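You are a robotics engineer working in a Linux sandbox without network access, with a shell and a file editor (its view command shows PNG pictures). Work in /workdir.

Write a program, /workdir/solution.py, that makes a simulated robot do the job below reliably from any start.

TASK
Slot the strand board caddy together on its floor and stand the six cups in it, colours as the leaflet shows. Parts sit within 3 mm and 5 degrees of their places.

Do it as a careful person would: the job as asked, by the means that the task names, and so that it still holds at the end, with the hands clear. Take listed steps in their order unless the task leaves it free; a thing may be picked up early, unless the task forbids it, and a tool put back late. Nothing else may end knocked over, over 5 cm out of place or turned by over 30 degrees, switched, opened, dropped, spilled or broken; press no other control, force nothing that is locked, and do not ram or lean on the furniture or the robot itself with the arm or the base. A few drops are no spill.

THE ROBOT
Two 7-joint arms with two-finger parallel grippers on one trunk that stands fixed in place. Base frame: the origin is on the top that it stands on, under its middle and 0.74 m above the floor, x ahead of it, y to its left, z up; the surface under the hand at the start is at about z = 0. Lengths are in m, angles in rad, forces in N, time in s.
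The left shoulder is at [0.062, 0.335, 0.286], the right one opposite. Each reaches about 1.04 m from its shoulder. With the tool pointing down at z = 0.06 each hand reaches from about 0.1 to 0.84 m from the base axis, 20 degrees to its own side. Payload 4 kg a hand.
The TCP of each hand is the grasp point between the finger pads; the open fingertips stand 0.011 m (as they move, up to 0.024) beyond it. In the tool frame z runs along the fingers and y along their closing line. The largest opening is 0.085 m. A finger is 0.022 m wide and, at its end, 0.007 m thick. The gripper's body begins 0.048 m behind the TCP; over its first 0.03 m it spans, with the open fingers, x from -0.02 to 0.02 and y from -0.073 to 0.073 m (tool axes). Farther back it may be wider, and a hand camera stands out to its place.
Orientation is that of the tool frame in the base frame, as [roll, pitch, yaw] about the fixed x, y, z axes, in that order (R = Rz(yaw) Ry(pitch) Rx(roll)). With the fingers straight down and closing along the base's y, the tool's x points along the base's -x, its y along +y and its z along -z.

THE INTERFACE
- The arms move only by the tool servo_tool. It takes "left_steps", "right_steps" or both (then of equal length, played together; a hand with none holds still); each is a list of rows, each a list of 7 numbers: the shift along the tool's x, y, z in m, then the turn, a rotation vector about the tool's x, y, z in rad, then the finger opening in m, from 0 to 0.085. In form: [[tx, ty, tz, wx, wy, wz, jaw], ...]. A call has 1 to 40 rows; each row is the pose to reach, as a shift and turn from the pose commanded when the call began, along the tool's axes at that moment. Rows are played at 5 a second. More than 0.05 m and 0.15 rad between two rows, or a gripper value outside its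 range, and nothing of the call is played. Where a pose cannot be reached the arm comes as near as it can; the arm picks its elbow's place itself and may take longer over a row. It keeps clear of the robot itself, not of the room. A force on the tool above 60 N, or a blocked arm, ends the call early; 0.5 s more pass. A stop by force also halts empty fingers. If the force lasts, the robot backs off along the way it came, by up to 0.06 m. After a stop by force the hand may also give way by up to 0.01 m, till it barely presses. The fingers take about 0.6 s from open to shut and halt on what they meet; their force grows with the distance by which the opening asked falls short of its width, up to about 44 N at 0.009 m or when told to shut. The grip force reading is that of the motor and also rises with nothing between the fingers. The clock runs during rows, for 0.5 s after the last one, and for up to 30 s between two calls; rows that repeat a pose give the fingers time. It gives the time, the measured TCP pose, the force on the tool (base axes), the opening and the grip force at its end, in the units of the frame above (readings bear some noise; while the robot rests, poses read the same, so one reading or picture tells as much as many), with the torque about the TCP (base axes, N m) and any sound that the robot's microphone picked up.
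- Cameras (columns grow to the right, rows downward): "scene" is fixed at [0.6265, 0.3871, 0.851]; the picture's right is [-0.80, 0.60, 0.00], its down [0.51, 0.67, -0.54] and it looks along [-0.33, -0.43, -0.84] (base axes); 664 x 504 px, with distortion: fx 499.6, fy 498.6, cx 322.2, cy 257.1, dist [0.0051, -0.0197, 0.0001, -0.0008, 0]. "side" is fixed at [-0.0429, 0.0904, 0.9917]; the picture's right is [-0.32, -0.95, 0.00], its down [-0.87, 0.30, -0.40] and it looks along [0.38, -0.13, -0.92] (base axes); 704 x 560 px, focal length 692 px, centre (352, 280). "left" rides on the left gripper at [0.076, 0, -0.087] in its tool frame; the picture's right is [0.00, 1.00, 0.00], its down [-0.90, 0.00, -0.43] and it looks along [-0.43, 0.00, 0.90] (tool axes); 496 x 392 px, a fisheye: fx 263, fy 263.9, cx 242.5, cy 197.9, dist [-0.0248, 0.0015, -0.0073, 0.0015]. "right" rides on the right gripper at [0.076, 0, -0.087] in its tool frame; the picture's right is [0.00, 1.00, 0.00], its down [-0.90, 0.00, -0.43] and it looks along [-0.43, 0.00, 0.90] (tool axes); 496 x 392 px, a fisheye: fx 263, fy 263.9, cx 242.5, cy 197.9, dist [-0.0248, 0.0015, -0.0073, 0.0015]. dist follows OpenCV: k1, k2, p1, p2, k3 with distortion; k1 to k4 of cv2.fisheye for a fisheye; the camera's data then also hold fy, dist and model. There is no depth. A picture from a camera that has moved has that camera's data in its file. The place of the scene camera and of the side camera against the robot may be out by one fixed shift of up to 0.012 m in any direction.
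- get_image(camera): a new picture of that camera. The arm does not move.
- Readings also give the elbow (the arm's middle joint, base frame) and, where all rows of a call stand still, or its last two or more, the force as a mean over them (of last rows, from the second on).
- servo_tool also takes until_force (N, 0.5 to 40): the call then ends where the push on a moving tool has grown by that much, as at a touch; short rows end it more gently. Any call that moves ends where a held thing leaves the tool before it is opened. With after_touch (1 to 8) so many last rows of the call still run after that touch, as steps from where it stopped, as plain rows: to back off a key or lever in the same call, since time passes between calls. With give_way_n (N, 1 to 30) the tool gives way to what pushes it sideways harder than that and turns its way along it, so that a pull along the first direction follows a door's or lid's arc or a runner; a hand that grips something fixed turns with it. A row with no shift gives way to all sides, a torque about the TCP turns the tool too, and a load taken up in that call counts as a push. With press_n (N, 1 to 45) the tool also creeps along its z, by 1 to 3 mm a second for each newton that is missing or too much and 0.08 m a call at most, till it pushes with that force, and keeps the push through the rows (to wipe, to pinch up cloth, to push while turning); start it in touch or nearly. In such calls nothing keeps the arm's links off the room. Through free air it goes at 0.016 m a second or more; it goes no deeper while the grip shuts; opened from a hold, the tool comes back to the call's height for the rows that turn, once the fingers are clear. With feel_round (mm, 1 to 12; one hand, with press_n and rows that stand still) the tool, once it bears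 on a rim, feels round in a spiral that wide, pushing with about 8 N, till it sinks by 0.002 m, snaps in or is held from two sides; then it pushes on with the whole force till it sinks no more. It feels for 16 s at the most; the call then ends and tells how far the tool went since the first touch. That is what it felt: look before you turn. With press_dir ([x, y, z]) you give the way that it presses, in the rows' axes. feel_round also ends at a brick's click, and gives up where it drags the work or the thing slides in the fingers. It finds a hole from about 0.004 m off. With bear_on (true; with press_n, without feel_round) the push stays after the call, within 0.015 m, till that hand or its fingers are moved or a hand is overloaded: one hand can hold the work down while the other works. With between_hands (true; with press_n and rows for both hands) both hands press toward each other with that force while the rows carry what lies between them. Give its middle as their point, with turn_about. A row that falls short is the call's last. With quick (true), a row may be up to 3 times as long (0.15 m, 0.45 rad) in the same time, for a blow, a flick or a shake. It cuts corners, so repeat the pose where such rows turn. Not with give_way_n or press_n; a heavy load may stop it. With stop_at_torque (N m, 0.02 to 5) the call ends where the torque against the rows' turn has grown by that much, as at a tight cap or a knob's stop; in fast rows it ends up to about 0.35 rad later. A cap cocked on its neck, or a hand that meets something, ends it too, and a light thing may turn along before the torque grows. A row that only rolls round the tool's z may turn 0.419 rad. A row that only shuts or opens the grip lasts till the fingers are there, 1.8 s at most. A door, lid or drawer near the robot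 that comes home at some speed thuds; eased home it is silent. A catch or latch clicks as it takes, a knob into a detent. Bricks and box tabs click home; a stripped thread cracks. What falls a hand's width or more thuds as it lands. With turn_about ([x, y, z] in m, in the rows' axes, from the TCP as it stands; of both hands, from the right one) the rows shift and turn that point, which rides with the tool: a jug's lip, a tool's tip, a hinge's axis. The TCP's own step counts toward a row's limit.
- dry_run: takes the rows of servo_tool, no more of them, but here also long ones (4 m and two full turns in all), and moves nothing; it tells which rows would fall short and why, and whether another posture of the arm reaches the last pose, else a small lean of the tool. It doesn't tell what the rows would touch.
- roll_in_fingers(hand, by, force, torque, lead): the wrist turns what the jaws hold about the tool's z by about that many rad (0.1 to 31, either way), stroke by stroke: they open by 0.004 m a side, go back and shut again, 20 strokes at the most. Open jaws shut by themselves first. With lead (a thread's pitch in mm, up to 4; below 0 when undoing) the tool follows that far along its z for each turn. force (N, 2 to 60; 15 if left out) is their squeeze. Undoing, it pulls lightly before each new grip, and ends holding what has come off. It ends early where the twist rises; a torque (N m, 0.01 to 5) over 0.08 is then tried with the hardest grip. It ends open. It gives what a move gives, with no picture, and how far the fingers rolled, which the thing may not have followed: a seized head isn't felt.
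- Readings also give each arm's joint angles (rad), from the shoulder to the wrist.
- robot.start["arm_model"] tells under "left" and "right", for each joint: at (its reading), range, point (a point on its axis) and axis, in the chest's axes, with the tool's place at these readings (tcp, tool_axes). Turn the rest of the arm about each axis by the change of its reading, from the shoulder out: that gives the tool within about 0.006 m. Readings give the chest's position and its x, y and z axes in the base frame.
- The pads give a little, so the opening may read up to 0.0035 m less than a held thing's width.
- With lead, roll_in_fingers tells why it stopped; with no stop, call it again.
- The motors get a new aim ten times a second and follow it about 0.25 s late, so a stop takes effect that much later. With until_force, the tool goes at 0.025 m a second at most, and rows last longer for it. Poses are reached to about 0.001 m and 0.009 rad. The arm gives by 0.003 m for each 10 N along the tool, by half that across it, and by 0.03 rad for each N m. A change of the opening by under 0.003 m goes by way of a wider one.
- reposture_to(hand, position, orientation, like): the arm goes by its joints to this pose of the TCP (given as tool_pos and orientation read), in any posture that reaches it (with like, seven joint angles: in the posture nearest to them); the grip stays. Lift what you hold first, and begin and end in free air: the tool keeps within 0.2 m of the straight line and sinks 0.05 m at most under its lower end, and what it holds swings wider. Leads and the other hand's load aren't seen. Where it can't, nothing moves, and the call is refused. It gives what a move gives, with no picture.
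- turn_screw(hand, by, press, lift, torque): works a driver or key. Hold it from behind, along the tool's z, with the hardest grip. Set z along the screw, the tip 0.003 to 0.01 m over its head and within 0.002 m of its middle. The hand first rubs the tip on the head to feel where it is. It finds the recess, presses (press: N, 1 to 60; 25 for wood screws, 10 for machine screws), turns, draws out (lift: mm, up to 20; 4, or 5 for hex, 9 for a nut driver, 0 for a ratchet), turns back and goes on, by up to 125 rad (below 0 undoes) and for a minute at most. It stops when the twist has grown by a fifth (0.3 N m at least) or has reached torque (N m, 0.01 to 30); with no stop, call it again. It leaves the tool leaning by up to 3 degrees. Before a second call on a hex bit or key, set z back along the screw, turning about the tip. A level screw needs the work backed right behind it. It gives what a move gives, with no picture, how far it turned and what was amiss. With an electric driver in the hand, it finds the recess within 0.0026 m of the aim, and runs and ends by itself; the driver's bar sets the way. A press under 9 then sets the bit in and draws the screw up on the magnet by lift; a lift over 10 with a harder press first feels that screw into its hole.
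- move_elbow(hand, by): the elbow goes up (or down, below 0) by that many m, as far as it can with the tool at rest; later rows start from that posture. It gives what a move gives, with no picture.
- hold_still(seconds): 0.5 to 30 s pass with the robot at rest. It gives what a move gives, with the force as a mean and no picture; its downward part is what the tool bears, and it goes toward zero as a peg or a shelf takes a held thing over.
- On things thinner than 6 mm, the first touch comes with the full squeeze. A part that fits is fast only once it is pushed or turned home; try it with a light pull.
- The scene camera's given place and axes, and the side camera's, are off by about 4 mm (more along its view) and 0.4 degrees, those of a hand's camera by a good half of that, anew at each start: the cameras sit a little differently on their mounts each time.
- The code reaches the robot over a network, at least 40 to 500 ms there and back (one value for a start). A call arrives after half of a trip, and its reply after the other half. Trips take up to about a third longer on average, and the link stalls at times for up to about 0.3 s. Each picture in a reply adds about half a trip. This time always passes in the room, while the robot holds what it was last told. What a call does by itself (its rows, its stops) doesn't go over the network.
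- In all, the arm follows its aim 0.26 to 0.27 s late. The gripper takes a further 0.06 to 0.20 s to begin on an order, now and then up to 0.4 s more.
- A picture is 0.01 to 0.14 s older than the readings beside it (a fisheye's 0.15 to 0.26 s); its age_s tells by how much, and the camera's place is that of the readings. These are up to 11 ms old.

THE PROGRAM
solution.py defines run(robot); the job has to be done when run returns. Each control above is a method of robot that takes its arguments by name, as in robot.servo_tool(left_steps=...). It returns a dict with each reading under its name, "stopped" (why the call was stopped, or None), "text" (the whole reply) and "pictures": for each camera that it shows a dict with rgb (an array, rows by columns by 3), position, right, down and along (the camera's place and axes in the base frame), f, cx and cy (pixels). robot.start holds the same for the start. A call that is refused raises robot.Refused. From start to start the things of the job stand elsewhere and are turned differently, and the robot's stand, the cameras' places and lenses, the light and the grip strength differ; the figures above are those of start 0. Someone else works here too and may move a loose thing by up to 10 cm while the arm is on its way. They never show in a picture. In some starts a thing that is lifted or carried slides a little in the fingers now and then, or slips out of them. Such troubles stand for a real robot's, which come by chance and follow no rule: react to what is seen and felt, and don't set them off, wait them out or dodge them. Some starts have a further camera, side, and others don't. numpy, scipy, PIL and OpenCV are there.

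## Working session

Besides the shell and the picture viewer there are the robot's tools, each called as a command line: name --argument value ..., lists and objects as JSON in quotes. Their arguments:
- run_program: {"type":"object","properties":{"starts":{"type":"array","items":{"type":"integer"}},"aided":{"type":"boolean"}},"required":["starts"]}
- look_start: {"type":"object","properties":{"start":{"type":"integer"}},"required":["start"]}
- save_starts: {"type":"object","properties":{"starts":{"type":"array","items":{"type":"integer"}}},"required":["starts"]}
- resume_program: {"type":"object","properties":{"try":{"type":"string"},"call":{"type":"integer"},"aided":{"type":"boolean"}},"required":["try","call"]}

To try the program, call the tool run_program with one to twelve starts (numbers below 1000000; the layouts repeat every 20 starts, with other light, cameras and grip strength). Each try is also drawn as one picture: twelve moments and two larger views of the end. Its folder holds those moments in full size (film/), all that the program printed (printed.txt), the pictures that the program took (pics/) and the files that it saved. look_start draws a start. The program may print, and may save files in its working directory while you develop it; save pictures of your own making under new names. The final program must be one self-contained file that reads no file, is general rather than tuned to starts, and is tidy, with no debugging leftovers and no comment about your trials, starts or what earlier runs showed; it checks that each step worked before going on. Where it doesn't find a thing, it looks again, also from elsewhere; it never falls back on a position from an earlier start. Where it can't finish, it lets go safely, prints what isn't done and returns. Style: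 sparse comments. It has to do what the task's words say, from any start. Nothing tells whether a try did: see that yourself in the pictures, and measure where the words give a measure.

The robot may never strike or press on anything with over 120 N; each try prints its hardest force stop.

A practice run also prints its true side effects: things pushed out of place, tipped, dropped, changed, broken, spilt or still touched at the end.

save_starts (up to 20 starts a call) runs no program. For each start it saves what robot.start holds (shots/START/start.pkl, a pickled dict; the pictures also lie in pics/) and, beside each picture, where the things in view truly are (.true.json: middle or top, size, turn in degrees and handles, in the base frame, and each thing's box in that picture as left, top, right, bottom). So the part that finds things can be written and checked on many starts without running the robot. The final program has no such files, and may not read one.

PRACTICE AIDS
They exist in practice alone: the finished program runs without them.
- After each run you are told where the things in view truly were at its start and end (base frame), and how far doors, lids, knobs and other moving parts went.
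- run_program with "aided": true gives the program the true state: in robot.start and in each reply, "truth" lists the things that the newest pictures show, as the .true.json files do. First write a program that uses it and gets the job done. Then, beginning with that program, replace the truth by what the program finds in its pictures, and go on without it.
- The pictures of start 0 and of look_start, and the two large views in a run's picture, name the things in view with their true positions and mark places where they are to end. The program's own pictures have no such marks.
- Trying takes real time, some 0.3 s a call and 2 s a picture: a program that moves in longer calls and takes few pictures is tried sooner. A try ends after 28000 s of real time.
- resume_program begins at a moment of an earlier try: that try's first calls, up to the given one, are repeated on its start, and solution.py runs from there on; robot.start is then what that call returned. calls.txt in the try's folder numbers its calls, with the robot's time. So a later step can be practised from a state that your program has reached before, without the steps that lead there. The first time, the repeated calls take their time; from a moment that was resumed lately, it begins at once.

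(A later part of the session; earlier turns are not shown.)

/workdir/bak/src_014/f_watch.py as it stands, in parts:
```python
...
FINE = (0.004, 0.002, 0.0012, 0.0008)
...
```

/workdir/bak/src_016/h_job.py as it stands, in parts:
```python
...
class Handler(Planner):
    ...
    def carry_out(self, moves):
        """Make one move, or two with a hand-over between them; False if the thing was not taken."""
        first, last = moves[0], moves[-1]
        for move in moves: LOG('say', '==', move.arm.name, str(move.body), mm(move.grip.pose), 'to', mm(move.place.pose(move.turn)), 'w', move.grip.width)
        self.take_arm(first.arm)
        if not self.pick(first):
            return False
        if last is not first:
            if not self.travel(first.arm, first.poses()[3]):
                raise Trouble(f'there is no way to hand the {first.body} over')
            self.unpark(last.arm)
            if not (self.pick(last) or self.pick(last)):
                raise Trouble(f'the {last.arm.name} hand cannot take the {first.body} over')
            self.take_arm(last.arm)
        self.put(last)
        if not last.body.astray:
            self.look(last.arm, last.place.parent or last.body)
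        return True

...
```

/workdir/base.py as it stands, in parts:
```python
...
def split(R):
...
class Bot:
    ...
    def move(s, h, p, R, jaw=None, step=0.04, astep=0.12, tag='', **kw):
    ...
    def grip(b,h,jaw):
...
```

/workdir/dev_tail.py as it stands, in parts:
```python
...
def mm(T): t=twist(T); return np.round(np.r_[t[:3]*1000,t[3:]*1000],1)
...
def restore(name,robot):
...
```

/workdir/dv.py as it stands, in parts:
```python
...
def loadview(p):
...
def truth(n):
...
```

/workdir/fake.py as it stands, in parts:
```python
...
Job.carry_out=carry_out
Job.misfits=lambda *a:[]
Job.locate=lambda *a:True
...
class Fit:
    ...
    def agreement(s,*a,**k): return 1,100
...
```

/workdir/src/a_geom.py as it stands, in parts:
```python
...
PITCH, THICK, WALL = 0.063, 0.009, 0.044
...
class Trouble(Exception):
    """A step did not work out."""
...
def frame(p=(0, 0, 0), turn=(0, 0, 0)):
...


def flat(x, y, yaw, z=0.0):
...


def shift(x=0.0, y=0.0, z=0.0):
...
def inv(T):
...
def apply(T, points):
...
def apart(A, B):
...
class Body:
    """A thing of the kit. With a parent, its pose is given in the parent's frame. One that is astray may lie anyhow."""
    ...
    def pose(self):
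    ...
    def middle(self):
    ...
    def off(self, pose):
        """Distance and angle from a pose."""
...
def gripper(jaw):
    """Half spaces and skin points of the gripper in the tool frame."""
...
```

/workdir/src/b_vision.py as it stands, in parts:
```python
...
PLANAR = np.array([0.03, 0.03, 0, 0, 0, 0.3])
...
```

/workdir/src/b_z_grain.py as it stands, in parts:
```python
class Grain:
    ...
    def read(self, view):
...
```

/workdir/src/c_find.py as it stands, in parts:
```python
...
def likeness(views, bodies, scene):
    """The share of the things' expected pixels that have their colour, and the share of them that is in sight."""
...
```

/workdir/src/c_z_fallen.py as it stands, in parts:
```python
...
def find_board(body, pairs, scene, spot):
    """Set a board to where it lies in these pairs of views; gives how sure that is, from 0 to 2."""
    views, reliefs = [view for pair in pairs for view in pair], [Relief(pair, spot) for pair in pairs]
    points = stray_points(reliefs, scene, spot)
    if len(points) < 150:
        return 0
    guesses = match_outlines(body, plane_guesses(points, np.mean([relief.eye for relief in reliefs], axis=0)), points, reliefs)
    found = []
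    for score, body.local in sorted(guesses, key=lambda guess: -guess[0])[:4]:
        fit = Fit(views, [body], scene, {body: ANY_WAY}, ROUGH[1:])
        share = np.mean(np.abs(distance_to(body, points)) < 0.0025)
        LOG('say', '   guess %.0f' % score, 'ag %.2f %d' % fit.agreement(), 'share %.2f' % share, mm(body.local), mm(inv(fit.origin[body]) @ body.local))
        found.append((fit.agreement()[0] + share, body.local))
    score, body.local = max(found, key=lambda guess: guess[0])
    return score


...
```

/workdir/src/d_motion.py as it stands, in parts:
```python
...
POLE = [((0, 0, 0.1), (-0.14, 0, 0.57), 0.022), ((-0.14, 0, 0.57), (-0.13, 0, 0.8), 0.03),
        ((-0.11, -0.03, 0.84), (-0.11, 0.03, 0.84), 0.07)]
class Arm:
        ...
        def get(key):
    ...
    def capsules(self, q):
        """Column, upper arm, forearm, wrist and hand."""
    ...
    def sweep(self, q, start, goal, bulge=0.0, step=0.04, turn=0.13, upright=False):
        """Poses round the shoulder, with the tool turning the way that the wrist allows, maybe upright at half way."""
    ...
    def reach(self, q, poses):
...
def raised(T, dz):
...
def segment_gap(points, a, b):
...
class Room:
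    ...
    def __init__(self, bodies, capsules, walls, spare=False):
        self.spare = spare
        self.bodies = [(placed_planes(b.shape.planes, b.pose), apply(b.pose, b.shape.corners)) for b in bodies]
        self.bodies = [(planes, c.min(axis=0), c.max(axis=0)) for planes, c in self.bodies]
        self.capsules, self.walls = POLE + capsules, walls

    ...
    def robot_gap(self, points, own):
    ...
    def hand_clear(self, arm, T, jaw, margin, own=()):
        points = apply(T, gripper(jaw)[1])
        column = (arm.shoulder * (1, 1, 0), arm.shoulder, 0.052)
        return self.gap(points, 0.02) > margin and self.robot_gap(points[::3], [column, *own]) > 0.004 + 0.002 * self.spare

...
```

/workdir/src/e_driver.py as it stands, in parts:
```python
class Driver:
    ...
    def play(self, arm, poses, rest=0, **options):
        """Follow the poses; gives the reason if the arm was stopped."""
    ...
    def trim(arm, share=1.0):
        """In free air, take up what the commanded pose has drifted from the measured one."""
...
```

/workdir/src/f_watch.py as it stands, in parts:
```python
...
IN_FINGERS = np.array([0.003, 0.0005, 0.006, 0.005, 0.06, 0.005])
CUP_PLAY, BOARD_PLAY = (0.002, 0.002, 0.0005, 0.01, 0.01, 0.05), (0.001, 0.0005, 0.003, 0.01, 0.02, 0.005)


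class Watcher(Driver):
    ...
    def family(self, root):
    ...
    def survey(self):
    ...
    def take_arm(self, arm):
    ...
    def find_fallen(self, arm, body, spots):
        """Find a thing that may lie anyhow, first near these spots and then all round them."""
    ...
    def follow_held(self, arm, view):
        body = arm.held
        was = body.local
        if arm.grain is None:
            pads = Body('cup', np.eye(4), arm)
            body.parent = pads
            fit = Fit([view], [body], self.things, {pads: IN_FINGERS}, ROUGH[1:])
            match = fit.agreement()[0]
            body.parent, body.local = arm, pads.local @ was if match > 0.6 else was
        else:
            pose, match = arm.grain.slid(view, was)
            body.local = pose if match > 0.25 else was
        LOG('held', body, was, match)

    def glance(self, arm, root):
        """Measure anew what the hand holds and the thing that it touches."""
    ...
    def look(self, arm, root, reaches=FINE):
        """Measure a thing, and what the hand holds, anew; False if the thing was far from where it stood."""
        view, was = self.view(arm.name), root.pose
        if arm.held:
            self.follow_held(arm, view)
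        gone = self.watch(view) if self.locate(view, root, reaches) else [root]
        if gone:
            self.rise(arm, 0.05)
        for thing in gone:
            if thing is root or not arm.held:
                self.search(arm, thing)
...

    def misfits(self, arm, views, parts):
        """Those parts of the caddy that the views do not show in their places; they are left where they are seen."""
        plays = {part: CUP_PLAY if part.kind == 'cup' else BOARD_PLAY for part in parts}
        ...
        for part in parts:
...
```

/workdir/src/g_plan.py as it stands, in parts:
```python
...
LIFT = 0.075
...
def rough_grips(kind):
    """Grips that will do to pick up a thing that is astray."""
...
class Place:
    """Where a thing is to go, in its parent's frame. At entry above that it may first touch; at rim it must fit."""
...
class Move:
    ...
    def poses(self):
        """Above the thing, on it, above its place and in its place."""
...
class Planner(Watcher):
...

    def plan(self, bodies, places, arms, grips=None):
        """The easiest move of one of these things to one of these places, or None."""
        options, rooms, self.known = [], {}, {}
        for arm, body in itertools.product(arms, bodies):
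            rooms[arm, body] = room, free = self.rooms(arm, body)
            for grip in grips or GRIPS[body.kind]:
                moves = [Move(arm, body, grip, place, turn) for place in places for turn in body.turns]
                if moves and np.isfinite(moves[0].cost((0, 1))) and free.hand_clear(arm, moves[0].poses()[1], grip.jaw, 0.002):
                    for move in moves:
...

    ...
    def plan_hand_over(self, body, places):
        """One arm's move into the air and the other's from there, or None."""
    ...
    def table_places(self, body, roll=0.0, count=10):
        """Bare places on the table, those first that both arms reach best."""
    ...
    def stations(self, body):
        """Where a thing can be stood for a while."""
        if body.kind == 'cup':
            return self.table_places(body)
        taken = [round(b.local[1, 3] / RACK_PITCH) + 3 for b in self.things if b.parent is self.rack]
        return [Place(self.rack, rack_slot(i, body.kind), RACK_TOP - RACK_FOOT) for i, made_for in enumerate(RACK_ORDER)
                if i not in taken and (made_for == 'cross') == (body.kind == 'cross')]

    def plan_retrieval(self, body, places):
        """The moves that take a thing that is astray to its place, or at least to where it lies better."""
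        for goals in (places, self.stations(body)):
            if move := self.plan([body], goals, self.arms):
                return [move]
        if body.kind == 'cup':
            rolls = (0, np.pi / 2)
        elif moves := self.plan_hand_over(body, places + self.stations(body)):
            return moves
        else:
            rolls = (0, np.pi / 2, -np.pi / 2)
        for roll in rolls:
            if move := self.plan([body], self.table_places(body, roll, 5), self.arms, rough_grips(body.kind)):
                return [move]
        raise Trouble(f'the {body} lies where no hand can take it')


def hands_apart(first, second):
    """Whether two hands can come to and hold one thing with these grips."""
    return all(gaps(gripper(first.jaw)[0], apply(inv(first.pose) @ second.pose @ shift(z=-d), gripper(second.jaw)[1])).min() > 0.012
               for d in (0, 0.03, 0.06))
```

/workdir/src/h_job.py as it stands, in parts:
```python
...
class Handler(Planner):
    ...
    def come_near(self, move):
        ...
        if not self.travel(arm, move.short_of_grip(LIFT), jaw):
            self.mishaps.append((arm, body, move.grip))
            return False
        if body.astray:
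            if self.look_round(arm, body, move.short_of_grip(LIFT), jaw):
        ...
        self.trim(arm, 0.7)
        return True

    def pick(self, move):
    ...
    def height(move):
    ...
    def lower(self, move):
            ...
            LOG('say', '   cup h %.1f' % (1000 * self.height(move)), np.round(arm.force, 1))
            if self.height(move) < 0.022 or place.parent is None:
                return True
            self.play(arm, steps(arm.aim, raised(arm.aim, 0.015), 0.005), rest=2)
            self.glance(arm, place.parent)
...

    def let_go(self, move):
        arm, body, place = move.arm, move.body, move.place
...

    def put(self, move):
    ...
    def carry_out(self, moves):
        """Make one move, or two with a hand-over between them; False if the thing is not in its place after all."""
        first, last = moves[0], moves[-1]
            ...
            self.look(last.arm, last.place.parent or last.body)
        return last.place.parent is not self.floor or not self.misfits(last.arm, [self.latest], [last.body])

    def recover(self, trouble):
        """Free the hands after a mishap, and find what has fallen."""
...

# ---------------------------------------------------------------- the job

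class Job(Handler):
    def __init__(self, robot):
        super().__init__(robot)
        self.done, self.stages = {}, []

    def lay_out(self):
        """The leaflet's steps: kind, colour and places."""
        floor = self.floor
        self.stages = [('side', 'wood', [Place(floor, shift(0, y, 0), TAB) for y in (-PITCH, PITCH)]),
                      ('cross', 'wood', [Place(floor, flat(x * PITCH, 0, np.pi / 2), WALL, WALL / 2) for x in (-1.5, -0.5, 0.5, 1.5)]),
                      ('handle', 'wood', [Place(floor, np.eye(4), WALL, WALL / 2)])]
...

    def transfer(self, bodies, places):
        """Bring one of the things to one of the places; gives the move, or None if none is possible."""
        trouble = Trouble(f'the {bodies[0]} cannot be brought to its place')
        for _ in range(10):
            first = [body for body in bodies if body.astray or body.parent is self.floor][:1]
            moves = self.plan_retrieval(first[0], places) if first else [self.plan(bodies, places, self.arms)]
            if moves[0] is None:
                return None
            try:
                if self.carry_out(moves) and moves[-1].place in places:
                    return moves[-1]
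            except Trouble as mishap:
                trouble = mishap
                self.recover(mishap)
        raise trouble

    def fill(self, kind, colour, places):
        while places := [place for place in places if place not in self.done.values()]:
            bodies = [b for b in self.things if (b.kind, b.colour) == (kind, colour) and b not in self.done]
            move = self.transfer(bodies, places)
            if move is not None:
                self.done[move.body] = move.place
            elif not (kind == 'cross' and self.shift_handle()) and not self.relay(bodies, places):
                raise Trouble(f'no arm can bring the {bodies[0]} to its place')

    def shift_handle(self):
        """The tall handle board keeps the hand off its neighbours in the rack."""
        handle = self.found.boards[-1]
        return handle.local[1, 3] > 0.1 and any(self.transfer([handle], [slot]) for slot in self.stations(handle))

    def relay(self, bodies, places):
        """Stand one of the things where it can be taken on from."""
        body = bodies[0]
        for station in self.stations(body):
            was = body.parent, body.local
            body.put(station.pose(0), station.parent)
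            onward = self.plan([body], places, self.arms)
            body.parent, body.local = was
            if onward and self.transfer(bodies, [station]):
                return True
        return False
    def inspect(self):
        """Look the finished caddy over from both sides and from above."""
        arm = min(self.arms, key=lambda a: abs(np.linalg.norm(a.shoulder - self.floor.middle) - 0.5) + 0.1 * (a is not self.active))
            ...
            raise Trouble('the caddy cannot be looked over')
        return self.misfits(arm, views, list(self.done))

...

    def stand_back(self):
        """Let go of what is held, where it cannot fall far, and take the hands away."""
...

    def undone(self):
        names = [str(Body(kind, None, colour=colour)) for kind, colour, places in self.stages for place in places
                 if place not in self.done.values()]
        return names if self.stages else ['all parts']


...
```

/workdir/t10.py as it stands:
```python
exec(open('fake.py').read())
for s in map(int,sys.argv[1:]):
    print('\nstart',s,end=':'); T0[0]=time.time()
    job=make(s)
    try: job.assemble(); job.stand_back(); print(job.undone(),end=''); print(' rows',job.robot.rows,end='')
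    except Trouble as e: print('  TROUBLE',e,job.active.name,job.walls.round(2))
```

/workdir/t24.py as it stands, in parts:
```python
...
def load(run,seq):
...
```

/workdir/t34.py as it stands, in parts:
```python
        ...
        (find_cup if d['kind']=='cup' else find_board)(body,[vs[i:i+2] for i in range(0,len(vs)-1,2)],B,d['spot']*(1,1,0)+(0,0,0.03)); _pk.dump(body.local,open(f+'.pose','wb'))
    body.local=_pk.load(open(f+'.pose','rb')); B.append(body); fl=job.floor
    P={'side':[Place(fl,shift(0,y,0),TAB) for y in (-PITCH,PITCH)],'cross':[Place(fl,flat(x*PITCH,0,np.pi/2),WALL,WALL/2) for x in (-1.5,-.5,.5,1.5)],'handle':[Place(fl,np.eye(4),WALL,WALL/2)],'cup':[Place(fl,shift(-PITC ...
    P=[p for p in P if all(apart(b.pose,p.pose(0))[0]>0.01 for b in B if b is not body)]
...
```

```bash
cd /workdir && cat > t37.py <<'E'
exec(open('fake.py').read().split('class Fit:')[0])
def LOG(*a): pass
job=restore('t6',None); L,R=job.arms
print('park',R.park_joints.round(2),R.joints.round(2)); caps=R.capsules(R.joints)
for c in caps: print(np.round(c[0],3),np.round(c[1],3),c[2])
cup=Body('cup',flat(0.177,-0.446,np.radians(-19)),colour='yellow')
for k in range(4):
  T=cup.pose@flat(0,0,k*np.pi/2)@frame((0,0.0056,0.0635),(1.9717,-1.9717,0.4513)); T=raised(T,LIFT)
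  T2=T.copy(); T2[:3,3]=(0.1738,-0.3788,0.1728)
  for G in (T,T2):
    q=L.reach(L.ready_joints,L.sweep(L.ready_joints,L.ready,G))
    if q is None: continue
    mine=L.capsules(q)
    print(k,G[:3,3].round(3),[[round(1000*segment_gap(np.linspace(a,b,30),c,d).min()) for c,d,_ in caps[:3]] for a,b,_ in mine[2:]],'hand pts',[round(1000*segment_gap(apply(G,gripper(0.066)[1]),c,d).min()) for c,d,_ in caps[:3]])
E
OMP_NUM_THREADS=1 python3 t37.py 2>&1 | cut -c1-200; sed -n 165,171p runs/016_start6/log.txt | cut -c1-220; grep -h "near the other\|blocked" runs/*/log.txt runs/*/printed.txt | cut -c1-200 | sort | uniq -c | head
```

```text
park [ 0.35 -0.08  0.17  0.91  0.04  1.06 -0.02] [ 0.4  -0.08  0.21  0.91  0.06  1.06 -0.03]
[ 0.06 -0.33  0.  ] [ 0.06  -0.33   0.286] 0.048
[ 0.062 -0.335  0.286] [ 0.032 -0.348  0.705] 0.055
[ 0.032 -0.348  0.705] [ 0.259 -0.3    0.917] 0.05
[ 0.259 -0.3    0.917] [ 0.409 -0.277  0.867] 0.048
[ 0.413 -0.277  0.881] [ 0.507 -0.263  0.85 ] 0.085
0 [ 0.179 -0.441  0.138] [[210, 172, 344], [148, 145, 348], [149, 145, 458]] hand pts [83, 101, 398]
0 [ 0.174 -0.379  0.173] [[242, 189, 329], [137, 135, 329], [123, 123, 422]] hand pts [58, 64, 355]
1 [ 0.174 -0.379  0.173] [[166, 6, 252], [63, 4, 255], [78, 70, 402]] hand pts [20, 23, 374]
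600 == left yellow cup [    0.      5.6    63.5  1971.7 -1971.7   451.3] to [360. -30.   0.   0.   0. 183.] w 0.0506
622 STOP stopped in row 12 (left hand): the arm was blocked (arm near the other arm); the commanded pose is now the measured one op 66.3 [ 173.8 -378.8  172.8]
622 NOTE recover the left arm was stopped on its way: stopped in row 12 (left hand): the arm was blocked (arm near the other arm); the commanded pose is now the measured one
624 == left yellow cup [    0.      5.6    63.5  1971.7 -1971.7   451.3] to [360. -30.   0.   0.   0. 183.] w 0.0506
   joints differ [ 1.25  0.9  -0.08  0.86 -0.26  1.14  0.9 ] expected [ 1.33  1.02  0.    0.84 -0.28  0.9   0.65]
628 == right yellow cup [   5.6    0.    63.5 3062.4   -0.  -700.9] to [ 360.   -30.     0.     0.     0.  1753.8] w 0.0506
648 look#78 yellow cup [  3.2   1.1   0.    0.    0.  -48.3] sd [0.14 0.08 0.   0.   0.   5.83] ag 1.00 148
      1 622 NOTE recover the left arm was stopped on its way: stopped in row 12 (left hand): the arm was blocked (arm near the other arm); the commanded pose is now the measured one
      1 622 STOP stopped in row 12 (left hand): the arm was blocked (arm near the other arm); the commanded pose is now the measured one op 66.3 [ 173.8 -378.8  172.8]
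      1 move left [0.271 0.106 0.22 ] err [ -4.2 -15.5 -11.1] [ 0.0024 -0.0194 -0.0294] stopped in row 4 (left hand): the arm was blocked (forearm on something outside); the commanded pose is now the measured
      1 move left [0.271 0.106 0.22 ] err [ 81.8 -17.   33.4] [ 0.0032 -0.0245  0.1416] stopped in row 3 (left hand): the arm was blocked (upper arm on something outside); the commanded pose is now the measur
      1 move left [0.271 0.106 0.26 ] err [ -6.9  -5.9 -52. ] [-0.0048 -0.0018 -0.02  ] stopped in row 5 (left hand): the arm was blocked (forearm on something outside); the commanded pose is now the measured
      1 move left [0.271 0.106 0.26 ] err [ 94.    3.8 -50.2] [-0.0076 -0.016   0.7141] stopped in row 3 (left hand): the arm was blocked (upper arm on something outside); the commanded pose is now the measur
      1 move left [0.3067 0.1113 0.22  ] err [ -4.  -16.7 -48.8] [-0.0028 -0.0181 -0.0294] stopped in row 4 (left hand): the arm was blocked (upper arm on something outside); the commanded pose is now the mea
      1 move left [0.3067 0.1113 0.22  ] err [-20.4 -24.9  -2.3] [ 0.0098 -0.0306 -0.0335] stopped in row 2 (left hand): the arm was blocked (forearm on something outside); the commanded pose is now the measu
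      1 move left [0.3067 0.1113 0.26  ] err [  -4.9   -5.5 -101.4] [-0.0054  0.0025 -0.023 ] stopped in row 4 (left hand): the arm was blocked (upper arm on something outside); the commanded pose is now the 
      1 move left [0.3067 0.1113 0.26  ] err [ 17.7 -17.4   8.5] [ 0.006  -0.0118  0.354 ] stopped in row 12 (left hand): the arm was blocked (upper arm on something outside); the commanded pose is now the me
```

```bash
cd /workdir && python3 -c "
import json;d=json.load(open('shots/0/pics/000_scene.true.json'));print(d['things'][0]);print([k for k in d])"; grep -E "seat.*cup|==.*cup|SLID" runs/016_start11/log.txt | cut -c1-170 | head -24
```

```text
{'name': 'caddy floor', 'centre': [0.215, -0.099, 0.006], 'size': [0.234, 0.17, 0.012], 'yaw': -10.0, 'tilt': 0, 'foot_top_z': [0.0, 0.012], 'box': [276, 184, 413, 273]}
['time_s', 'things']
475 == right yellow cup [  -0.     0.    60.8 2221.4 2221.4    0. ] to [385.4  31.9  12.    0.    0.  163.2] w 0.0506
   SLID [ 0.4 -0.3 23.7] match 0.78
514    seat yellow cup [-0.6 -0.3  0.7] at [384.8  31.3  43.7] off 0.9 turn 0.7 ag 0.72 like 0.99 0.91
514 == right yellow cup [  -0.     0.    60.8 2221.4 2221.4    0. ] to [395.7 -30.6  12.    0.    0.  163.5] w 0.0506
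   SLID [-0.4 -0.3 35.5] match 0.67
551    seat yellow cup [ 0.2 -1.6  0.3] at [395.4 -32.6  43.3] off 1.6 turn 0.5 ag 0.97 like 0.98 0.29
551 == right blue cup [ -24.7    0.    65.2 2201.9 2201.9   42.7] to [322.8  20.9  12.    0.    0.  162.7] w 0.0028
   SLID [-0.3  0.1 23.5] match 0.89
588    seat blue cup [-0.3 -1.2  0.5] at [322.7  20.4  43.5] off 1.3 turn 0.3 ag 0.87 like 0.96 0.84
588 == right red cup [   0.    24.7   65.2 3102.8    0.     0. ] to [ 333.2  -40.5   12.     0.     0.  1734.6] w 0.0028
629    seat red cup [-0.9 -0.1  0.3] at [331.9 -40.2  43.3] off 1.0 turn 0.6 ag 1.00 like 0.66 0.56
629 == right red cup [   24.7    -0.     65.2 -2201.9 -2201.9    42.7] to [447.   42.4  12.    0.    0.  162.2] w 0.0028
643 == right red cup [  -0.    24.7   65.2    0.  3141.   -60.9] to [  447.     42.4    12.      0.      0.  -1408.6] w 0.0028
   SLID [-0.3 -1.2 20.6] match 0.67
688    seat red cup [1.5 0.6 0.3] at [448.9  42.3  43.3] off 1.6 turn 0.5 ag 0.85 like 0.84 0.79
688 == right blue cup [  24.7    3.5   66.9 2129.1 2137.4 -255.4] to [  457.7   -20.4    12.      0.      0.  -1407.8] w 0.0028
728    seat blue cup [0.2 0.6 0.9] at [458.  -19.6  43.9] off 1.1 turn 1.4 ag 0.96 like 0.97 0.84
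746    seat yellow cup [-1.4 -0.5 -0.2] at [384.2  31.7  42.8] off 1.5 turn 0.5 ag 0.98 like 0.99 0.94
746    seat yellow cup [-0.2 -2.6 -0.3] at [395.7 -32.5  42.7] off 2.6 turn 0.6 ag 0.86 like 0.98 0.92
746    seat blue cup [-1.4 -0.4 -0.1] at [322.1  21.6  42.9] off 1.4 turn 0.5 ag 0.81 like 0.93 1.00
746    seat red cup [-1.8 -0.4 -0. ] at [332.  -40.6  43. ] off 1.8 turn 0.3 ag 0.89 like 0.71 0.89
746    seat red cup [ 0.1  0.6 -0.1] at [447.9  43.1  42.9] off 0.6 turn 0.5 ag 0.83 like 0.92 1.00
746    seat blue cup [-0.4  0.8 -0.4] at [457.6 -18.8  42.6] off 1.0 turn 1.1 ag 0.84 like 0.97 0.96
746 == right yellow cup [   -0.    -25.     72.2 -3102.8     0.      0. ] to [ 360.  -180.     0.     0.     0.   163.4] w 0.0028
```

```bash
cd /workdir && cat > t38.py <<'E'
# cups: in-hand correction against the offset after letting go, in tool axes
exec(open('dv.py').read())
import re
F=lambda s:[float(x) for x in re.findall(r'-?\d+\.?\d*',s)]
for d in [g for a in sys.argv[1:] for g in sorted(glob.glob('runs/%s*'%a))]:
    L=open(d+'/log.txt').read().split('\n'); cur=None; finals={}
    for l in L:
        if 'seat' in l and 'cup' in l:
            v=F(l.split('cup')[1]); finals[tuple(np.round(np.array(v[3:5])/20))]=v
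    for l in L:
        if ' == ' in l: cur=dict(head=l,slid=np.zeros(3),n=0) if 'cup' in l else None
        if not cur: continue
        if 'SLID' in l: cur['slid']+=F(l)[:3]
        if 'look#' in l: cur['n']=int(l.split('#')[1].split()[0]) if not cur.get('low') else cur['n']
        if 'cup h' in l: cur['low']=l
        if 'seat' in l and cur.get('low'):
            v=F(l.split('cup')[1]); R=loadview(d+'/view%03d.pkl'%cur['n']).hand[:3,:3]; g=F(cur['head'].split('cup')[1])
            fin=min(finals.values(),key=lambda f:np.hypot(f[3]-v[3],f[4]-v[4]))
            G=frame(np.array(g[:3])/1000,np.array(g[3:6])/1000); c=apply(inv(G),(0,0,0))*1000
            print(d[9:],cur['head'].split()[2][0],'pinch' if g[-1]<0.01 else 'across','cup y %3.0f'%c[1],'corr x %.1f'%(cur['slid'][0]+cur['slid'][2]*c[2]/1000),'after',(R.T@v[:3])[:2].round(1),'final',(R.T@fin[:3])[:2].round(1),cur['low'].split('cup')[1][:8]); cur=None
E
python3 t38.py 016
```

```text
start10 r across cup y   0 corr x 0.2 after [-1.1  1.1] final [-1.2  1.4]  h 6.4 [
start10 r across cup y  -0 corr x 1.3 after [ 0.2 -0.4] final [ 0.8 -0.4]  h 6.0 [
start10 r pinch cup y -22 corr x -0.2 after [ 0.7 -0.5] final [ 1.  -1.1]  h 5.1 [
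start10 r pinch cup y -22 corr x -0.5 after [ 0.1 -0.4] final [ 0.4 -0.6]  h 6.9 [
start10 l pinch cup y  22 corr x -0.7 after [-0.2 -0.7] final [-0.1 -0.6]  h 7.9 [
start10 l pinch cup y  22 corr x 0.3 after [-0.5 -0.5] final [-1.4 -0.4]  h 5.6 [
start11 r across cup y  -0 corr x 1.8 after [-0.2 -0.6] final [-0.3 -1.5]  h 5.1 [
start11 r across cup y  -0 corr x 1.8 after [-1.6 -0.1] final [-2.5 -0.6]  h 5.7 [
start11 r pinch cup y  22 corr x 1.3 after [-1.1 -0.5] final [-0.2 -1.4]  h 3.9 [
start11 r pinch cup y  22 corr x 0.0 after [ 0.1 -0.9] final [-0.1 -1.8]  h 4.3 [
start11 r pinch cup y -22 corr x 1.1 after [0.3 1.6] final [0.6 0.2]  h 6.6 [
start11 r pinch cup y -22 corr x 0.0 after [ 0.1 -0.6] final [-0.2 -0.8]  h 6.3 [
start13 r across cup y  -0 corr x 2.2 after [-2.3 -1.1] final [-0.1 -0.7]  h 5.1 [
start13 r across cup y  -0 corr x 2.0 after [-0.4 -0.2] final [-0.1 -0.7]  h 1.5 [
start13 r across cup y   0 corr x 1.2 after [1.  0.1] final [ 0.7 -0.6]  h 3.9 [
start13 r pinch cup y -22 corr x 1.0 after [-1.1 -0.6] final [-0.7 -1.7]  h 4.3 [
start13 r pinch cup y -22 corr x 0.5 after [ 0.  -1.1] final [ 0.2 -2.1]  h 5.4 [
start13 l pinch cup y  22 corr x 0.4 after [ 0.8 -0.4] final [ 1.5 -0.8]  h 5.7 [
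start13 l pinch cup y  22 corr x 1.6 after [-1.4 -0.6] final [-2.2 -0.8]  h 8.4 [
start6 l pinch cup y  22 corr x -3.0 after [1.  0.5] final [1.  0.5]  h 0.6 [
start6 l across cup y  -0 corr x 0.0 after [-0.4  0.1] final [-0.4  0.1]  h 4.7 [
start6 l pinch cup y -22 corr x 0.0 after [ 0.3 -0.3] final [ 0.3 -0.3]  h 4.1 [
start6 r pinch cup y  22 corr x -0.2 after [ 0.2 -0.6] final [ 0.2 -0.6]  h 6.2 [
start6 r pinch cup y -22 corr x 0.6 after [-1.5 -1. ] final [-1.5 -1. ]  h 5.8 [
```

```bash
cd /workdir && for s in 10 13; do grep -E "seat.*board" runs/016_start$s/log.txt | cut -c1-110; grep -E "look#.* floor" runs/016_start$s/log.txt | tail -3 | cut -c1-130; done
```

```text
156    seat side board [-0.1 -0.   0.3] at [ 403.3 -134.3   28.8] off 0.3 turn 0.1 ag 1.00 like 1.00 0.94
206    seat side board [0.1 0.4 0.4] at [ 280.4 -112.8   28.9] off 0.6 turn 0.1 ag 1.00 like 0.98 0.96
253    seat cross board [ 1.2 -0.3  0.6] at [ 338.3 -155.4   34.6] off 1.4 turn 0.7 ag 0.97 like 1.00 1.00
298    seat cross board [1.1 0.3 0.4] at [349.3 -92.5  34.4] off 1.2 turn 0.7 ag 1.00 like 0.99 1.00
346    seat cross board [0.9 0.2 0.9] at [ 328.7 -216.4   34.9] off 1.3 turn 0.6 ag 1.00 like 0.97 1.00
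423    seat cross board [ 0.8 -0.1 -0.5] at [359.7 -30.1  33.5] off 0.9 turn 0.4 ag 1.00 like 1.00 1.00
466    seat handle board [-0.1 -0.4  0.2] at [ 343.2 -123.7   72.2] off 0.4 turn 0.4 ag 0.90 like 1.00 1.00
734    seat side board [ 0.3  0.5 -0.5] at [ 405.6 -133.    28. ] off 0.8 turn 0.2 ag 0.90 like 0.94 0.85
734    seat side board [ 0.1 -0.  -0.7] at [ 281.1 -113.2   27.8] off 0.8 turn 0.2 ag 0.87 like 0.93 0.81
734    seat cross board [ 0.3 -0.3 -0.2] at [ 338.3 -154.7   33.8] off 0.4 turn 0.1 ag 0.80 like 0.82 0.70
734    seat cross board [ 0.4 -0.3 -0.6] at [348.6 -92.5  33.4] off 0.8 turn 0.1 ag 0.81 like 0.85 0.43
734    seat cross board [ 0.5 -0.2 -0.4] at [ 328.3 -216.7   33.6] off 0.7 turn 0.2 ag 0.87 like 0.92 0.93
734    seat cross board [ 0.5 -0.2 -0.1] at [358.8 -30.2  33.9] off 0.5 turn 0.1 ag 0.85 like 0.91 0.94
734    seat handle board [ 0.1 -0.1 -0.5] at [ 343.2 -123.4   71.5] off 0.5 turn 0.2 ag 0.90 like 0.93 0.78
716 look#95 floor [-0.1  0.   0.   0.   0.  -0. ] sd [0.07 0.04 0.   0.   0.   0.7 ] ag 1.00 57
734 look#96 floor [-0.3 -0.5  0.   0.   0.  -2.4] sd [0.06 0.04 0.   0.   0.   0.66] ag 0.96 115
734 look#99 floor [ 0.   0.4  0.   0.   0.  -1.2] sd [0.07 0.05 0.   0.   0.   0.66] ag 0.98 437
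157    seat side board [0.1 0.1 0.7] at [ 437.9 -140.6   29.2] off 0.7 turn 0.1 ag 1.00 like 1.00 0.97
202    seat side board [-0.2  0.1 -0.3] at [ 313.9 -130.2   28.2] off 0.4 turn 0.2 ag 1.00 like 1.00 0.99
244    seat cross board [-0.1  0.   0.1] at [383.2 -40.7  34.1] off 0.1 turn 0.1 ag 1.00 like 1.00 1.00
287    seat cross board [-0.  -0.4 -0.1] at [ 378.9 -103.6   33.9] off 0.4 turn 0.3 ag 1.00 like 1.00 1.00
328    seat cross board [-0.   0.4 -0.3] at [ 375.2 -166.1   33.7] off 0.5 turn 0.3 ag 1.00 like 1.00 1.00
430    seat cross board [-0.1  0.1  0.3] at [ 370.3 -228.5   34.3] off 0.3 turn 0.1 ag 1.00 like 1.00 1.00
474    seat handle board [0.3 0.3 0.2] at [ 377.7 -133.9   72.2] off 0.5 turn 0.4 ag 0.92 like 0.99 1.00
769    seat side board [ 0.1  0.4 -0.1] at [ 440.4 -138.6   28.4] off 0.4 turn 0.0 ag 0.95 like 0.98 0.82
769    seat side board [ 0.1  0.4 -0.3] at [ 314.6 -130.4   28.2] off 0.5 turn 0.1 ag 0.90 like 0.94 0.81
769    seat cross board [0.8 0.5 0. ] at [384.3 -40.1  34. ] off 0.9 turn 0.3 ag 0.91 like 0.88 0.95
769    seat cross board [ 0.8  0.4 -0.2] at [ 380.2 -103.1   33.8] off 0.9 turn 0.3 ag 0.89 like 0.83 0.43
769    seat cross board [ 0.9  0.4 -0.6] at [ 376.2 -165.9   33.4] off 1.2 turn 0.3 ag 0.80 like 0.88 0.71
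769    seat cross board [ 0.7  0.5 -0. ] at [ 371.9 -228.7   34. ] off 0.8 turn 0.4 ag 0.93 like 0.94 0.94
769    seat handle board [ 0.4  0.9 -0.1] at [ 377.8 -134.    71.9] off 1.0 turn 0.2 ag 0.82 like 0.91 0.77
744 look#100 floor [-0.  -0.   0.   0.   0.  -0.7] sd [0.06 0.04 0.   0.   0.   0.66] ag 0.92 55
769 look#101 floor [ 0.2 -0.1  0.   0.   0.  -0.6] sd [0.07 0.05 0.   0.   0.   0.78] ag 0.85 104
769 look#104 floor [-0.6  0.5  0.   0.   0.   1.8] sd [0.07 0.05 0.   0.   0.   0.66] ag 0.96 423
```

```bash
cd /workdir && python3 - <<'E'
s=open('src/h_job.py').read()
s=s.replace('''        return last.place.parent is not self.floor or not self.misfits(last.arm, [self.latest], [last.body])
''','''        return True
''').replace("False if the thing is not in its place after all.","False if the thing was not taken.")
s=s.replace('''                if arm.held:
                    self.mishaps.append((arm, arm.held, arm.grip))
                    self.take_arm(arm)''','''                if arm.held:
                    self.take_arm(arm)''')
s=s.replace('''            self.mishaps.append((arm, body, move.grip))
            return False
        if body.astray:''','''            raise Trouble(f'there is no way to the {body}')
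        if body.astray:''')
s=s.replace('''            if self.height(move) < 0.022 or place.parent is None:
                return True
''','''            if place.parent is None:
                return True
            if self.height(move) < 0.022:
                self.centre(move)
                return True
''')
s=s.replace('''    def let_go(self, move):''','''    def centre(self, move):
        """Bring a cup to the very middle of its cell."""
        arm = move.arm
        self.glance(arm, move.place.parent)
        for _ in range(3):
            goal = self.goal(move, max(self.height(move), 0.001))
            LOG('say', '   centre', mm(inv(goal) @ arm.pose), np.round(arm.force, 1))
            if np.linalg.norm((move.body.pose - move.place.pose(0))[:2, 3]) < 0.0006:
                return
            self.trim(arm)
            self.play(arm, [goal], rest=2, until_force=4)

    def let_go(self, move):''')
i=s.index('class Job(Handler):'); j=s.index('    def lay_out')
s=s[:i]+'''class Job(Handler):
    def __init__(self, robot):
        super().__init__(robot)
        self.stages, self.placed = [], {}

    @property
    def done(self):
        return {part: place for part, place in self.placed.items() if part.parent is self.floor}

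'''+s[j:]
i=s.index('    def transfer('); j=s.index('    def shift_handle')
s=s[:i]+'''    def transfer(self, bodies, places):
        """Bring one of the things to one of the places; gives the move, or None if none is possible."""
        trouble = Trouble(f'the {bodies[0]} cannot be brought to its place')
        for _ in range(10):
            astray = [body for body in bodies if body.astray]
            moves = self.plan_retrieval(astray[0], places) if astray else [self.plan(bodies, places, self.arms)]
            if moves[0] is None:
                return None
            try:
                if self.carry_out(moves) and moves[-1].place in places:
                    return moves[-1]
            except Trouble as mishap:
                trouble = mishap
                self.mishaps += [(move.arm, move.body, move.grip) for move in moves]
                self.recover(mishap)
        raise trouble

    def fill(self, kind, colour, places):
        for _ in range(12):
            free = [place for place in places if place not in self.done.values()]
            if not free:
                return
            bodies = [b for b in self.things if (b.kind, b.colour) == (kind, colour) and b not in self.done]
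            if move := self.transfer(bodies, free):
                self.placed[move.body] = move.place
                self.measure(move.arm, [self.latest], [move.body])
                self.touch_up(move.body, 0.65 if kind == 'cup' else 0.9)
            elif not (kind == 'cross' and self.shift_handle()) and not self.relay(bodies, free):
                break
        raise Trouble(f'no arm can bring the {bodies[0]} to its place')

    def misfit(self, part):
        """How far a part sits from its place, as a share of what is allowed."""
        return np.max(part.off(self.placed[part].pose(0)) / ALLOWED)

    def touch_up(self, part, limit):
        for _ in range(2):
            if part in self.done and self.misfit(part) > limit and (move := self.transfer([part], [self.placed[part]])):
                self.measure(move.arm, [self.latest], [part])

    def measure(self, arm, views, parts):
        """See how parts sit in the caddy, and look for those that are not there."""
        plays = {part: CUP_PLAY if part.kind == 'cup' else BOARD_PLAY for part in parts}
        fit = Fit(views, self.family(self.floor), self.things, {self.floor: PLANAR, **plays}, FINE)
        LOG('look', arm, views, fit)
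        for part in parts:
            share, sight = likeness(views, [part], self.things)
            LOG('say', '   seat', str(part), np.round(1000 * (part.middle - apply(self.placed[part].pose(0), part.shape.middle)), 1), 'at', np.round(1000 * part.middle, 1), 'off %.1f turn %.1f' % tuple(part.off(self.placed[part].pose(0)) * (1000, 57.3)), 'ag %.2f like %.2f %.2f' % (fit.agreement(part)[0], share, sight))
            if sight > 0.15 and (share < 0.5 or fit.agreement(part)[0] < 0.3):
                self.find_fallen(arm, part, [part.middle])
                part.astray = self.misfit(part) > 2.5
                part.put(part.pose, None if part.astray else self.floor)
            elif part.kind != 'cup' and len(views) == 1 and self.misfit(part) < 0.9:
                part.local = fit.origin[part]

'''+s[j:]
i=s.index("        return self.misfits(arm, views, list(self.done))"); j=s.index('    def stand_back')
s=s[:i]+'''        self.measure(arm, views, list(self.done))

    def assemble(self):
        self.survey()
        self.lay_out()
        boards, cups = self.stages[:3], self.stages[3:]
        for stage in boards:
            self.fill(*stage)
        self.inspect()
        if len(self.undone()) > len(cups):
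            raise Trouble('the boards do not sit as they should')
        for _ in range(3):
            for stage in cups:
                self.fill(*stage)
            self.inspect()
            for part in self.done:
                if part.kind == 'cup':
                    self.touch_up(part, 0.85)
            if not self.undone():
                return

'''+s[j:]
s=s.replace('''        names = [str(Body(kind, None, colour=colour)) for kind, colour, places in self.stages for place in places
                 if place not in self.done.values()]
''','''        good = [place for part, place in self.done.items() if self.misfit(part) <= 1]
        names = [str(Body(kind, None, colour=colour)) for kind, colour, places in self.stages for place in places if place not in good]
''')
s=s.replace('''# ---------------------------------------------------------------- the job

''','''# ---------------------------------------------------------------- the job

ALLOWED = np.array([0.003, np.radians(5)])
CUP_PLAY, BOARD_PLAY = (0.002, 0.002, 0.0005, 0.01, 0.01, 0.05), (0.001, 0.0005, 0.003, 0.01, 0.02, 0.005)


''').replace('"""Look the finished caddy over from both sides and from above."""','"""Look the caddy over from three sides."""')
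open('src/h_job.py','w').write(s)

s=open('src/f_watch.py').read()
s=s[:s.index('\n    def misfits')]
s=s.replace("CUP_PLAY, BOARD_PLAY = (0.002, 0.002, 0.0005, 0.01, 0.01, 0.05), (0.001, 0.0005, 0.003, 0.01, 0.02, 0.005)\n","")
s=s.replace('''            match = fit.agreement()[0]
            body.parent, body.local = arm, pads.local @ was if match > 0.6 else was
''','''            match, slid = fit.agreement()[0], np.any(np.greater(apart(was, pads.local @ was), (0.003, 0.055)))
            body.parent, body.local = arm, pads.local @ was if slid and match > 0.6 else was
''')
open('src/f_watch.py','w').write(s)

s=open('src/c_z_fallen.py').read()
assert s.rstrip().endswith("return score")
i=s.rindex("    score, body.local = max(found")
s=s[:i]+'''    score, pose = max(found, key=lambda guess: guess[0])
    body.local = max((pose @ flat(0, 0, turn) for turn in body.turns), key=lambda T: T[2, 1])
    return score
'''
open('src/c_z_fallen.py','w').write(s)

s=open('src/g_plan.py').read()
i=s.index("        if body.kind == 'cup':\n            rolls = (0, np.pi / 2)"); j=s.index("def hands_apart")
s=s[:i]+'''        if body.kind == 'cup':
            moves = self.plan_righting(body)
        else:
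            moves = self.plan_hand_over(body, places + self.stations(body)) or self.plan_clearing(body)
        if not moves:
            raise Trouble(f'the {body} lies where no hand can take it')
        return moves

    def plan_clearing(self, body):
        """Stand a board on the bare table, or else lay it there."""
        for roll in (0, np.pi / 2, -np.pi / 2):
            spots = [spot for spot in self.table_places(body, roll) if np.linalg.norm(spot.local[:2, 3] - body.middle[:2]) > 0.05]
            if move := self.plan([body], spots[:5], self.arms, rough_grips(body.kind)):
                return [move]
        return None

    def plan_righting(self, body):
        """Stand a cup upright, or else lay it where that can be done."""
        grips, was = rough_grips('cup'), body.local
        if move := self.plan([body], self.table_places(body, 0, 6), self.arms, grips):
            return [move]
        for spot, turn in itertools.product(self.table_places(body, np.pi / 2, 6), body.turns):
            if move := self.plan([body], [spot], self.arms, grips, [turn]):
                body.local = spot.pose(turn)
                onward = self.plan([body], self.table_places(body, 0, 3), self.arms, grips)
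                body.local = was
                if onward:
                    return [move]
        return None


'''+s[j:]
s=s.replace("def plan(self, bodies, places, arms, grips=None):","def plan(self, bodies, places, arms, grips=None, turns=None):").replace("for place in places for turn in body.turns]\n                if moves and","for place in places for turn in turns or body.turns]\n                if moves and")
s=s.replace("self.plan([body], spots[:5], self.arms, rough_grips(body.kind))","self.plan([body], spots[:5], rough_grips(body.kind))").replace(", self.arms, grips",", grips").replace("goals, self.arms)","goals)").replace("def plan(self, bodies, places, arms, grips","def plan(self, bodies, places, grips").replace("itertools.product(arms, bodies)","itertools.product(self.arms, bodies)")
open('src/g_plan.py','w').write(s)
s=open('src/h_job.py').read()
s=s.replace("places, self.arms)","places)")
open('src/h_job.py','w').write(s)
s=open('src/d_motion.py').read()
s=s.replace("self.capsules, self.walls = POLE + capsules, walls","self.capsules, self.walls = POLE + [(a, b, radius + 0.007) for a, b, radius in capsules], walls")
open('src/d_motion.py','w').write(s)
s=open('fake.py').read()
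s=s.replace("Job.misfits=lambda *a:[]","Job.measure=lambda *a:None")
open('fake.py','w').write(s)
s=open('t34.py').read()
s=s.replace("B.append(body); fl=job.floor","B.append(body); fl=job.floor\n    if body.kind=='cup': body.local=max((body.pose @ flat(0, 0, turn) for turn in body.turns), key=lambda T: T[2, 1])")
open('t34.py','w').write(s)
E
grep -n "self.plan(" src/*.py | cut -c1-150
cat > t36.py <<'E'
exec(open('fake.py').read().split('class Fit:')[0])
def LOG(*a): pass
job=restore(sys.argv[1],None); 
body=[b for b in job.things if b.astray][0]
body.local=max((body.pose @ flat(0, 0, turn) for turn in body.turns), key=lambda T: T[2, 1])
P=[Place(job.floor,shift(-PITCH,PITCH/2,0),WALL,aside=0.005)]
for i in range(3):
    t=time.time(); ms=job.plan_retrieval(body,P)
    print(' + '.join('%s w%.0f lean %.2f/%.2f -> %s'%(m.arm.name,m.grip.width*1000,np.arccos(-m.poses()[1][2,2]),np.arccos(-m.poses()[3][2,2]),m.place.parent or mm(m.place.pose(m.turn))) for m in ms),time.time()-t)
    m=ms[-1]; body.local=m.place.pose(m.turn)
    if body.local[2,2]>0.9: break
E
(OMP_NUM_THREADS=1 python3 t36.py t6 2>&1 | tail; OMP_NUM_THREADS=1 python3 t34.py cup 015_start4 2>&1 | tail -3 ) > /tmp/a.txt &
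OMP_NUM_THREADS=1 timeout 570 python3 t10.py 3 4 6 7 12 13 17 18 > /tmp/b.txt 2>&1; wait; cat /tmp/a.txt /tmp/b.txt | cut -c1-260
```

```text
src/g_plan.py:250:            if move := self.plan([body], goals):
src/g_plan.py:264:            if move := self.plan([body], spots[:5], rough_grips(body.kind)):
src/g_plan.py:271:        if move := self.plan([body], self.table_places(body, 0, 6), grips):
src/g_plan.py:274:            if move := self.plan([body], [spot], grips, [turn]):
src/g_plan.py:276:                onward = self.plan([body], self.table_places(body, 0, 3), grips)
src/h_job.py:264:            moves = self.plan_retrieval(astray[0], places) if astray else [self.plan(bodies, places)]
src/h_job.py:325:            onward = self.plan([body], places)
left w49 lean 0.05/0.00 -> [ 354.3    0.5   25.3 1565.9  145.7  145.7] 69.26282906532288
right w51 lean 0.87/0.70 -> [ 450.   270.     0.     0.     0.  1756.3] 30.632651567459106
start4/drop044 cup table 10 left w49 at [ 0.  2. 31.] lean 0.06/0.00 -> [150.   0.   0.] 4s
start4/drop052 cup table 10 right w51 at [-0. -1. 50.] lean 0.92/0.45 -> floor 6s

start 3:^^ Lsi(9)^ Rsi(2)^ Rcr(3) Rcr(2) Rcr(2) Rha(2) Rcr(2) Rha(2) Rye(5) Rye(3) Rblp(6) Rrep(5) Rrep/0.5(5)^ Rblp(3)[] rows 2878
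start 4:^^^ Lsi(8)^ Lsi(2) Lcr(4) Lcr(3)^ Lcr(2) Lha(1) Lcr(1) Lha(1) Lye(4)^^ Lyep/0.5(5) Rblp(5) Rrep(4) Rrep(2) Rbl(7) Lblp(3)^^[] rows 3055
start 6:^ Lsi/0.2(3)^ Rsi/0.4(2)^ Rcr(2) Rcr/0.2(1) Lcr(1) Lha/0.2(1)^ Lcr(1) Rha/0.2(1)^ Lyep/0.2(2) Lye/0.4(2) Lblp(3)^^ Lrep/0.2(2) Rrep(2) Rblp(2)[] rows 3115
start 7:^ Lsi(2) Lsi(1) Lcr(1) Lcr(1) Lcr(1) Lha(1) Lcr(1) Lha(1) Rye(3)^^ Rye(2) Rblp(2) Lrep/0.5(6) Lrep/0.5(4)^ Rblp/0.5(1)^^^[] rows 2888
start 12:^^ Lsi(2) Lsi/0.2(1) Lcr(1) Lcr(1) Lcr/0.2(1) Lha(1) Lcr(1) Lha(1) Rye(10)^^ Lye(3) Lyep/0.2(1) Rblp/0.2(6) Rrep(3)  TROUBLE no arm can bring the red cup to its place right [0.68 0.48]

start 13:^^ Lsi(2)^ Lsi/0.2(1) Lcr(1) Lcr(1)^ Lcr/0.2(1) Lha(1) Lcr(1) Lha(1) Rye(3)^^^ Rye(2) Rblp(3) Rrep(3) Rrep/0.5(5) Rblp(2)^[] rows 2815
start 17:^^^ Lsi(2) Lsi/0.4(1)^ Lcr(1) Lcr(1) Lcr/0.2(1) Lha/0.2(1)^ Lcr(1) Lha/0.2(1) Lye(4) Lye(2) Rblp(3) Rrep(3) Lrep(2) Rblp(2)^[] rows 3056
start 18:^^ Lsi(4)^ Rsi(1)^ Rcr(2) Rcr(1) Rcr(1) Rha(1) Rcr(1) Rha(1) Rye(2) Rye(2) Rblp(2) Lrep(2) Rrep/0.5(2) Rblp/0.7(1)^^[] rows 2923
```

```bash
cd /workdir && python3 - <<'E'
exec(open('dv.py').read())
for n in (12,):
    j=truth(n)
    for b in j.things:
        if b.parent is None: print(b,mm(b.pose)[[0,1,5]])
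E
cp shots/12/pics/*scene.png v/a.png
```

```text
floor [ 157.  -149.  3106.7]
rack [  252.7   113.  -1309. ]
red cup [ 390.  -150.  2600.5]
red cup [ 411.  -380.  -471.2]
yellow cup [  165.   -344.  -1727.9]
yellow cup [ 380. -550.    0.]
blue cup [ 174. -447. 2618.]
blue cup [  275.   -361.  -1658.1]
leaflet [  471.6  -111.6 -1605.7]
```

View /workdir/v/a.png

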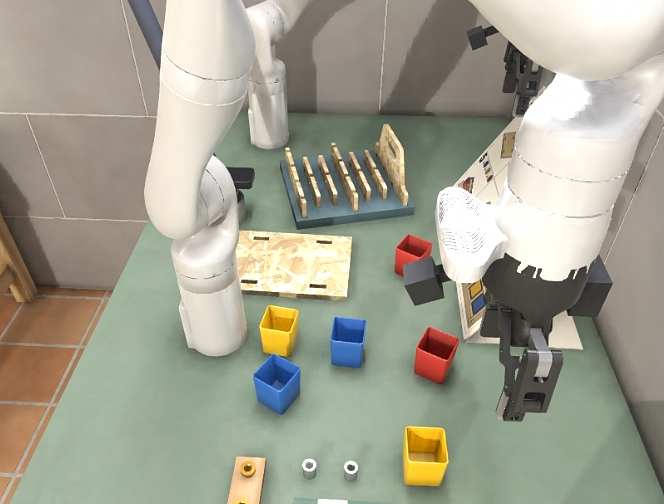

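```bash
cd /workdir && python3 - <<'E'
s=open('src/d_motion.py').read()
s=s.replace("self.capsules, self.walls = POLE + [(a, b, radius + 0.007) for a, b, radius in capsules], walls","self.capsules, self.walls = POLE + capsules, walls\n        self.other_arm = [(a, b, radius + 0.007) for a, b, radius in capsules]")
s=s.replace("self.robot_gap(points[::3], [column, *own])","self.robot_gap(points[::3], [column, *own, *self.other_arm])")
open('src/d_motion.py','w').write(s)
E
(OMP_NUM_THREADS=1 timeout 570 python3 t10.py 0 1 2 5 8 9 10 11 > /tmp/b.txt 2>&1 &  OMP_NUM_THREADS=1 timeout 570 python3 t10.py 12 14 15 16 19 6 > /tmp/c.txt 2>&1; wait; cat /tmp/b.txt /tmp/c.txt | sed 's/([0-9]*)//g; s/\^//g' | cut -c1-330)
```

```text
start 0: Lsi Lsi Lcr Lcr Lcr Lha Lcr Lha Rye Ryep Rblp Lrep Lrep Rblp[] rows 2971
start 1: Lsi Rsi Rcr Rcr Rcr Rha/0.2 Rcr/0.2 Rha Rye Ryep/0.2 Rblp Rrep Rrep Lblp[] rows 2859
start 2: Lsi/0.2 Rsi/0.2 Rcr Rcr Rcr Rha Rcr/0.2 Rha Rye Ryep Rblp Lrep Rrep/0.2 Lblp[] rows 3031
start 5: Lsi/0.2 Rsi/0.2 Rcr/0.2 Rcr/0.2 Rcr/0.2 Rha/0.2 Rcr/0.2 Rha/0.2 Rye Rye Rblp Rrep Rrep Lblp[] rows 2865
start 8: Lsi Rsi Rcr Rcr/0.2 Lcr Lha/0.2 Lcr Lha/0.2 Lye Lye Lblp Rrep Rrep Rblp[] rows 2962
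start 9: Rsi Rsi/0.2 Rcr Rcr Rcr/0.2 Rha/0.2 Lcr Rha Rye Rye Rblp Rrep Lrep Lblp[] rows 2986
start 10: Lsi Rsi Rcr Rcr Rcr Rha Rcr Rha Rye Rye Rblp Rrep Lrep Lblp/0.2[] rows 2916
start 11: Rsi Rsi Rcr Rcr Rcr/0.2 Rha/0.2 Rcr/0.2 Rha Rye Rye Rblp Rrep Rrep Rblp/0.2[] rows 2822
start 12: Lsi Lsi/0.2 Lcr Lcr Lcr/0.2 Lha Lcr Lha Rye Lye Lyep/0.2 Rblp/0.2 Rrep  TROUBLE no arm can bring the red cup to its place right [0.68 0.48]

start 14: Lsi Lsi Lcr Lcr Lcr Lha Lcr Lha Lye Lye Lblp Lrep Rrep Rblp[] rows 2979
start 15: Lsi Rsi Rcr Rcr Rcr Rha Rcr Rha Rye Rye Rblp Rrep Rrep Lblp[] rows 2951
start 16: Lsi/0.2 Rsi Rcr Rcr Rcr Rha Rcr Rha Rye Rye Rblp Rrep Lrep Lblp[] rows 2903
start 19: Lsi/0.2 Rsi/0.2 Rcr Rcr Rcr/0.2 Rha Rcr/0.2 Rha Rye Rye Rblp Rrep Lrep Lblp[] rows 2902
start 6: Lsi/0.2 Rsi/0.4 Rcr Rcr/0.2 Lcr Lha/0.2 Lcr Rha/0.2 Lyep/0.2 Lye/0.4 Lblp Lrep/0.2 Rrep Rblp[] rows 3115
```

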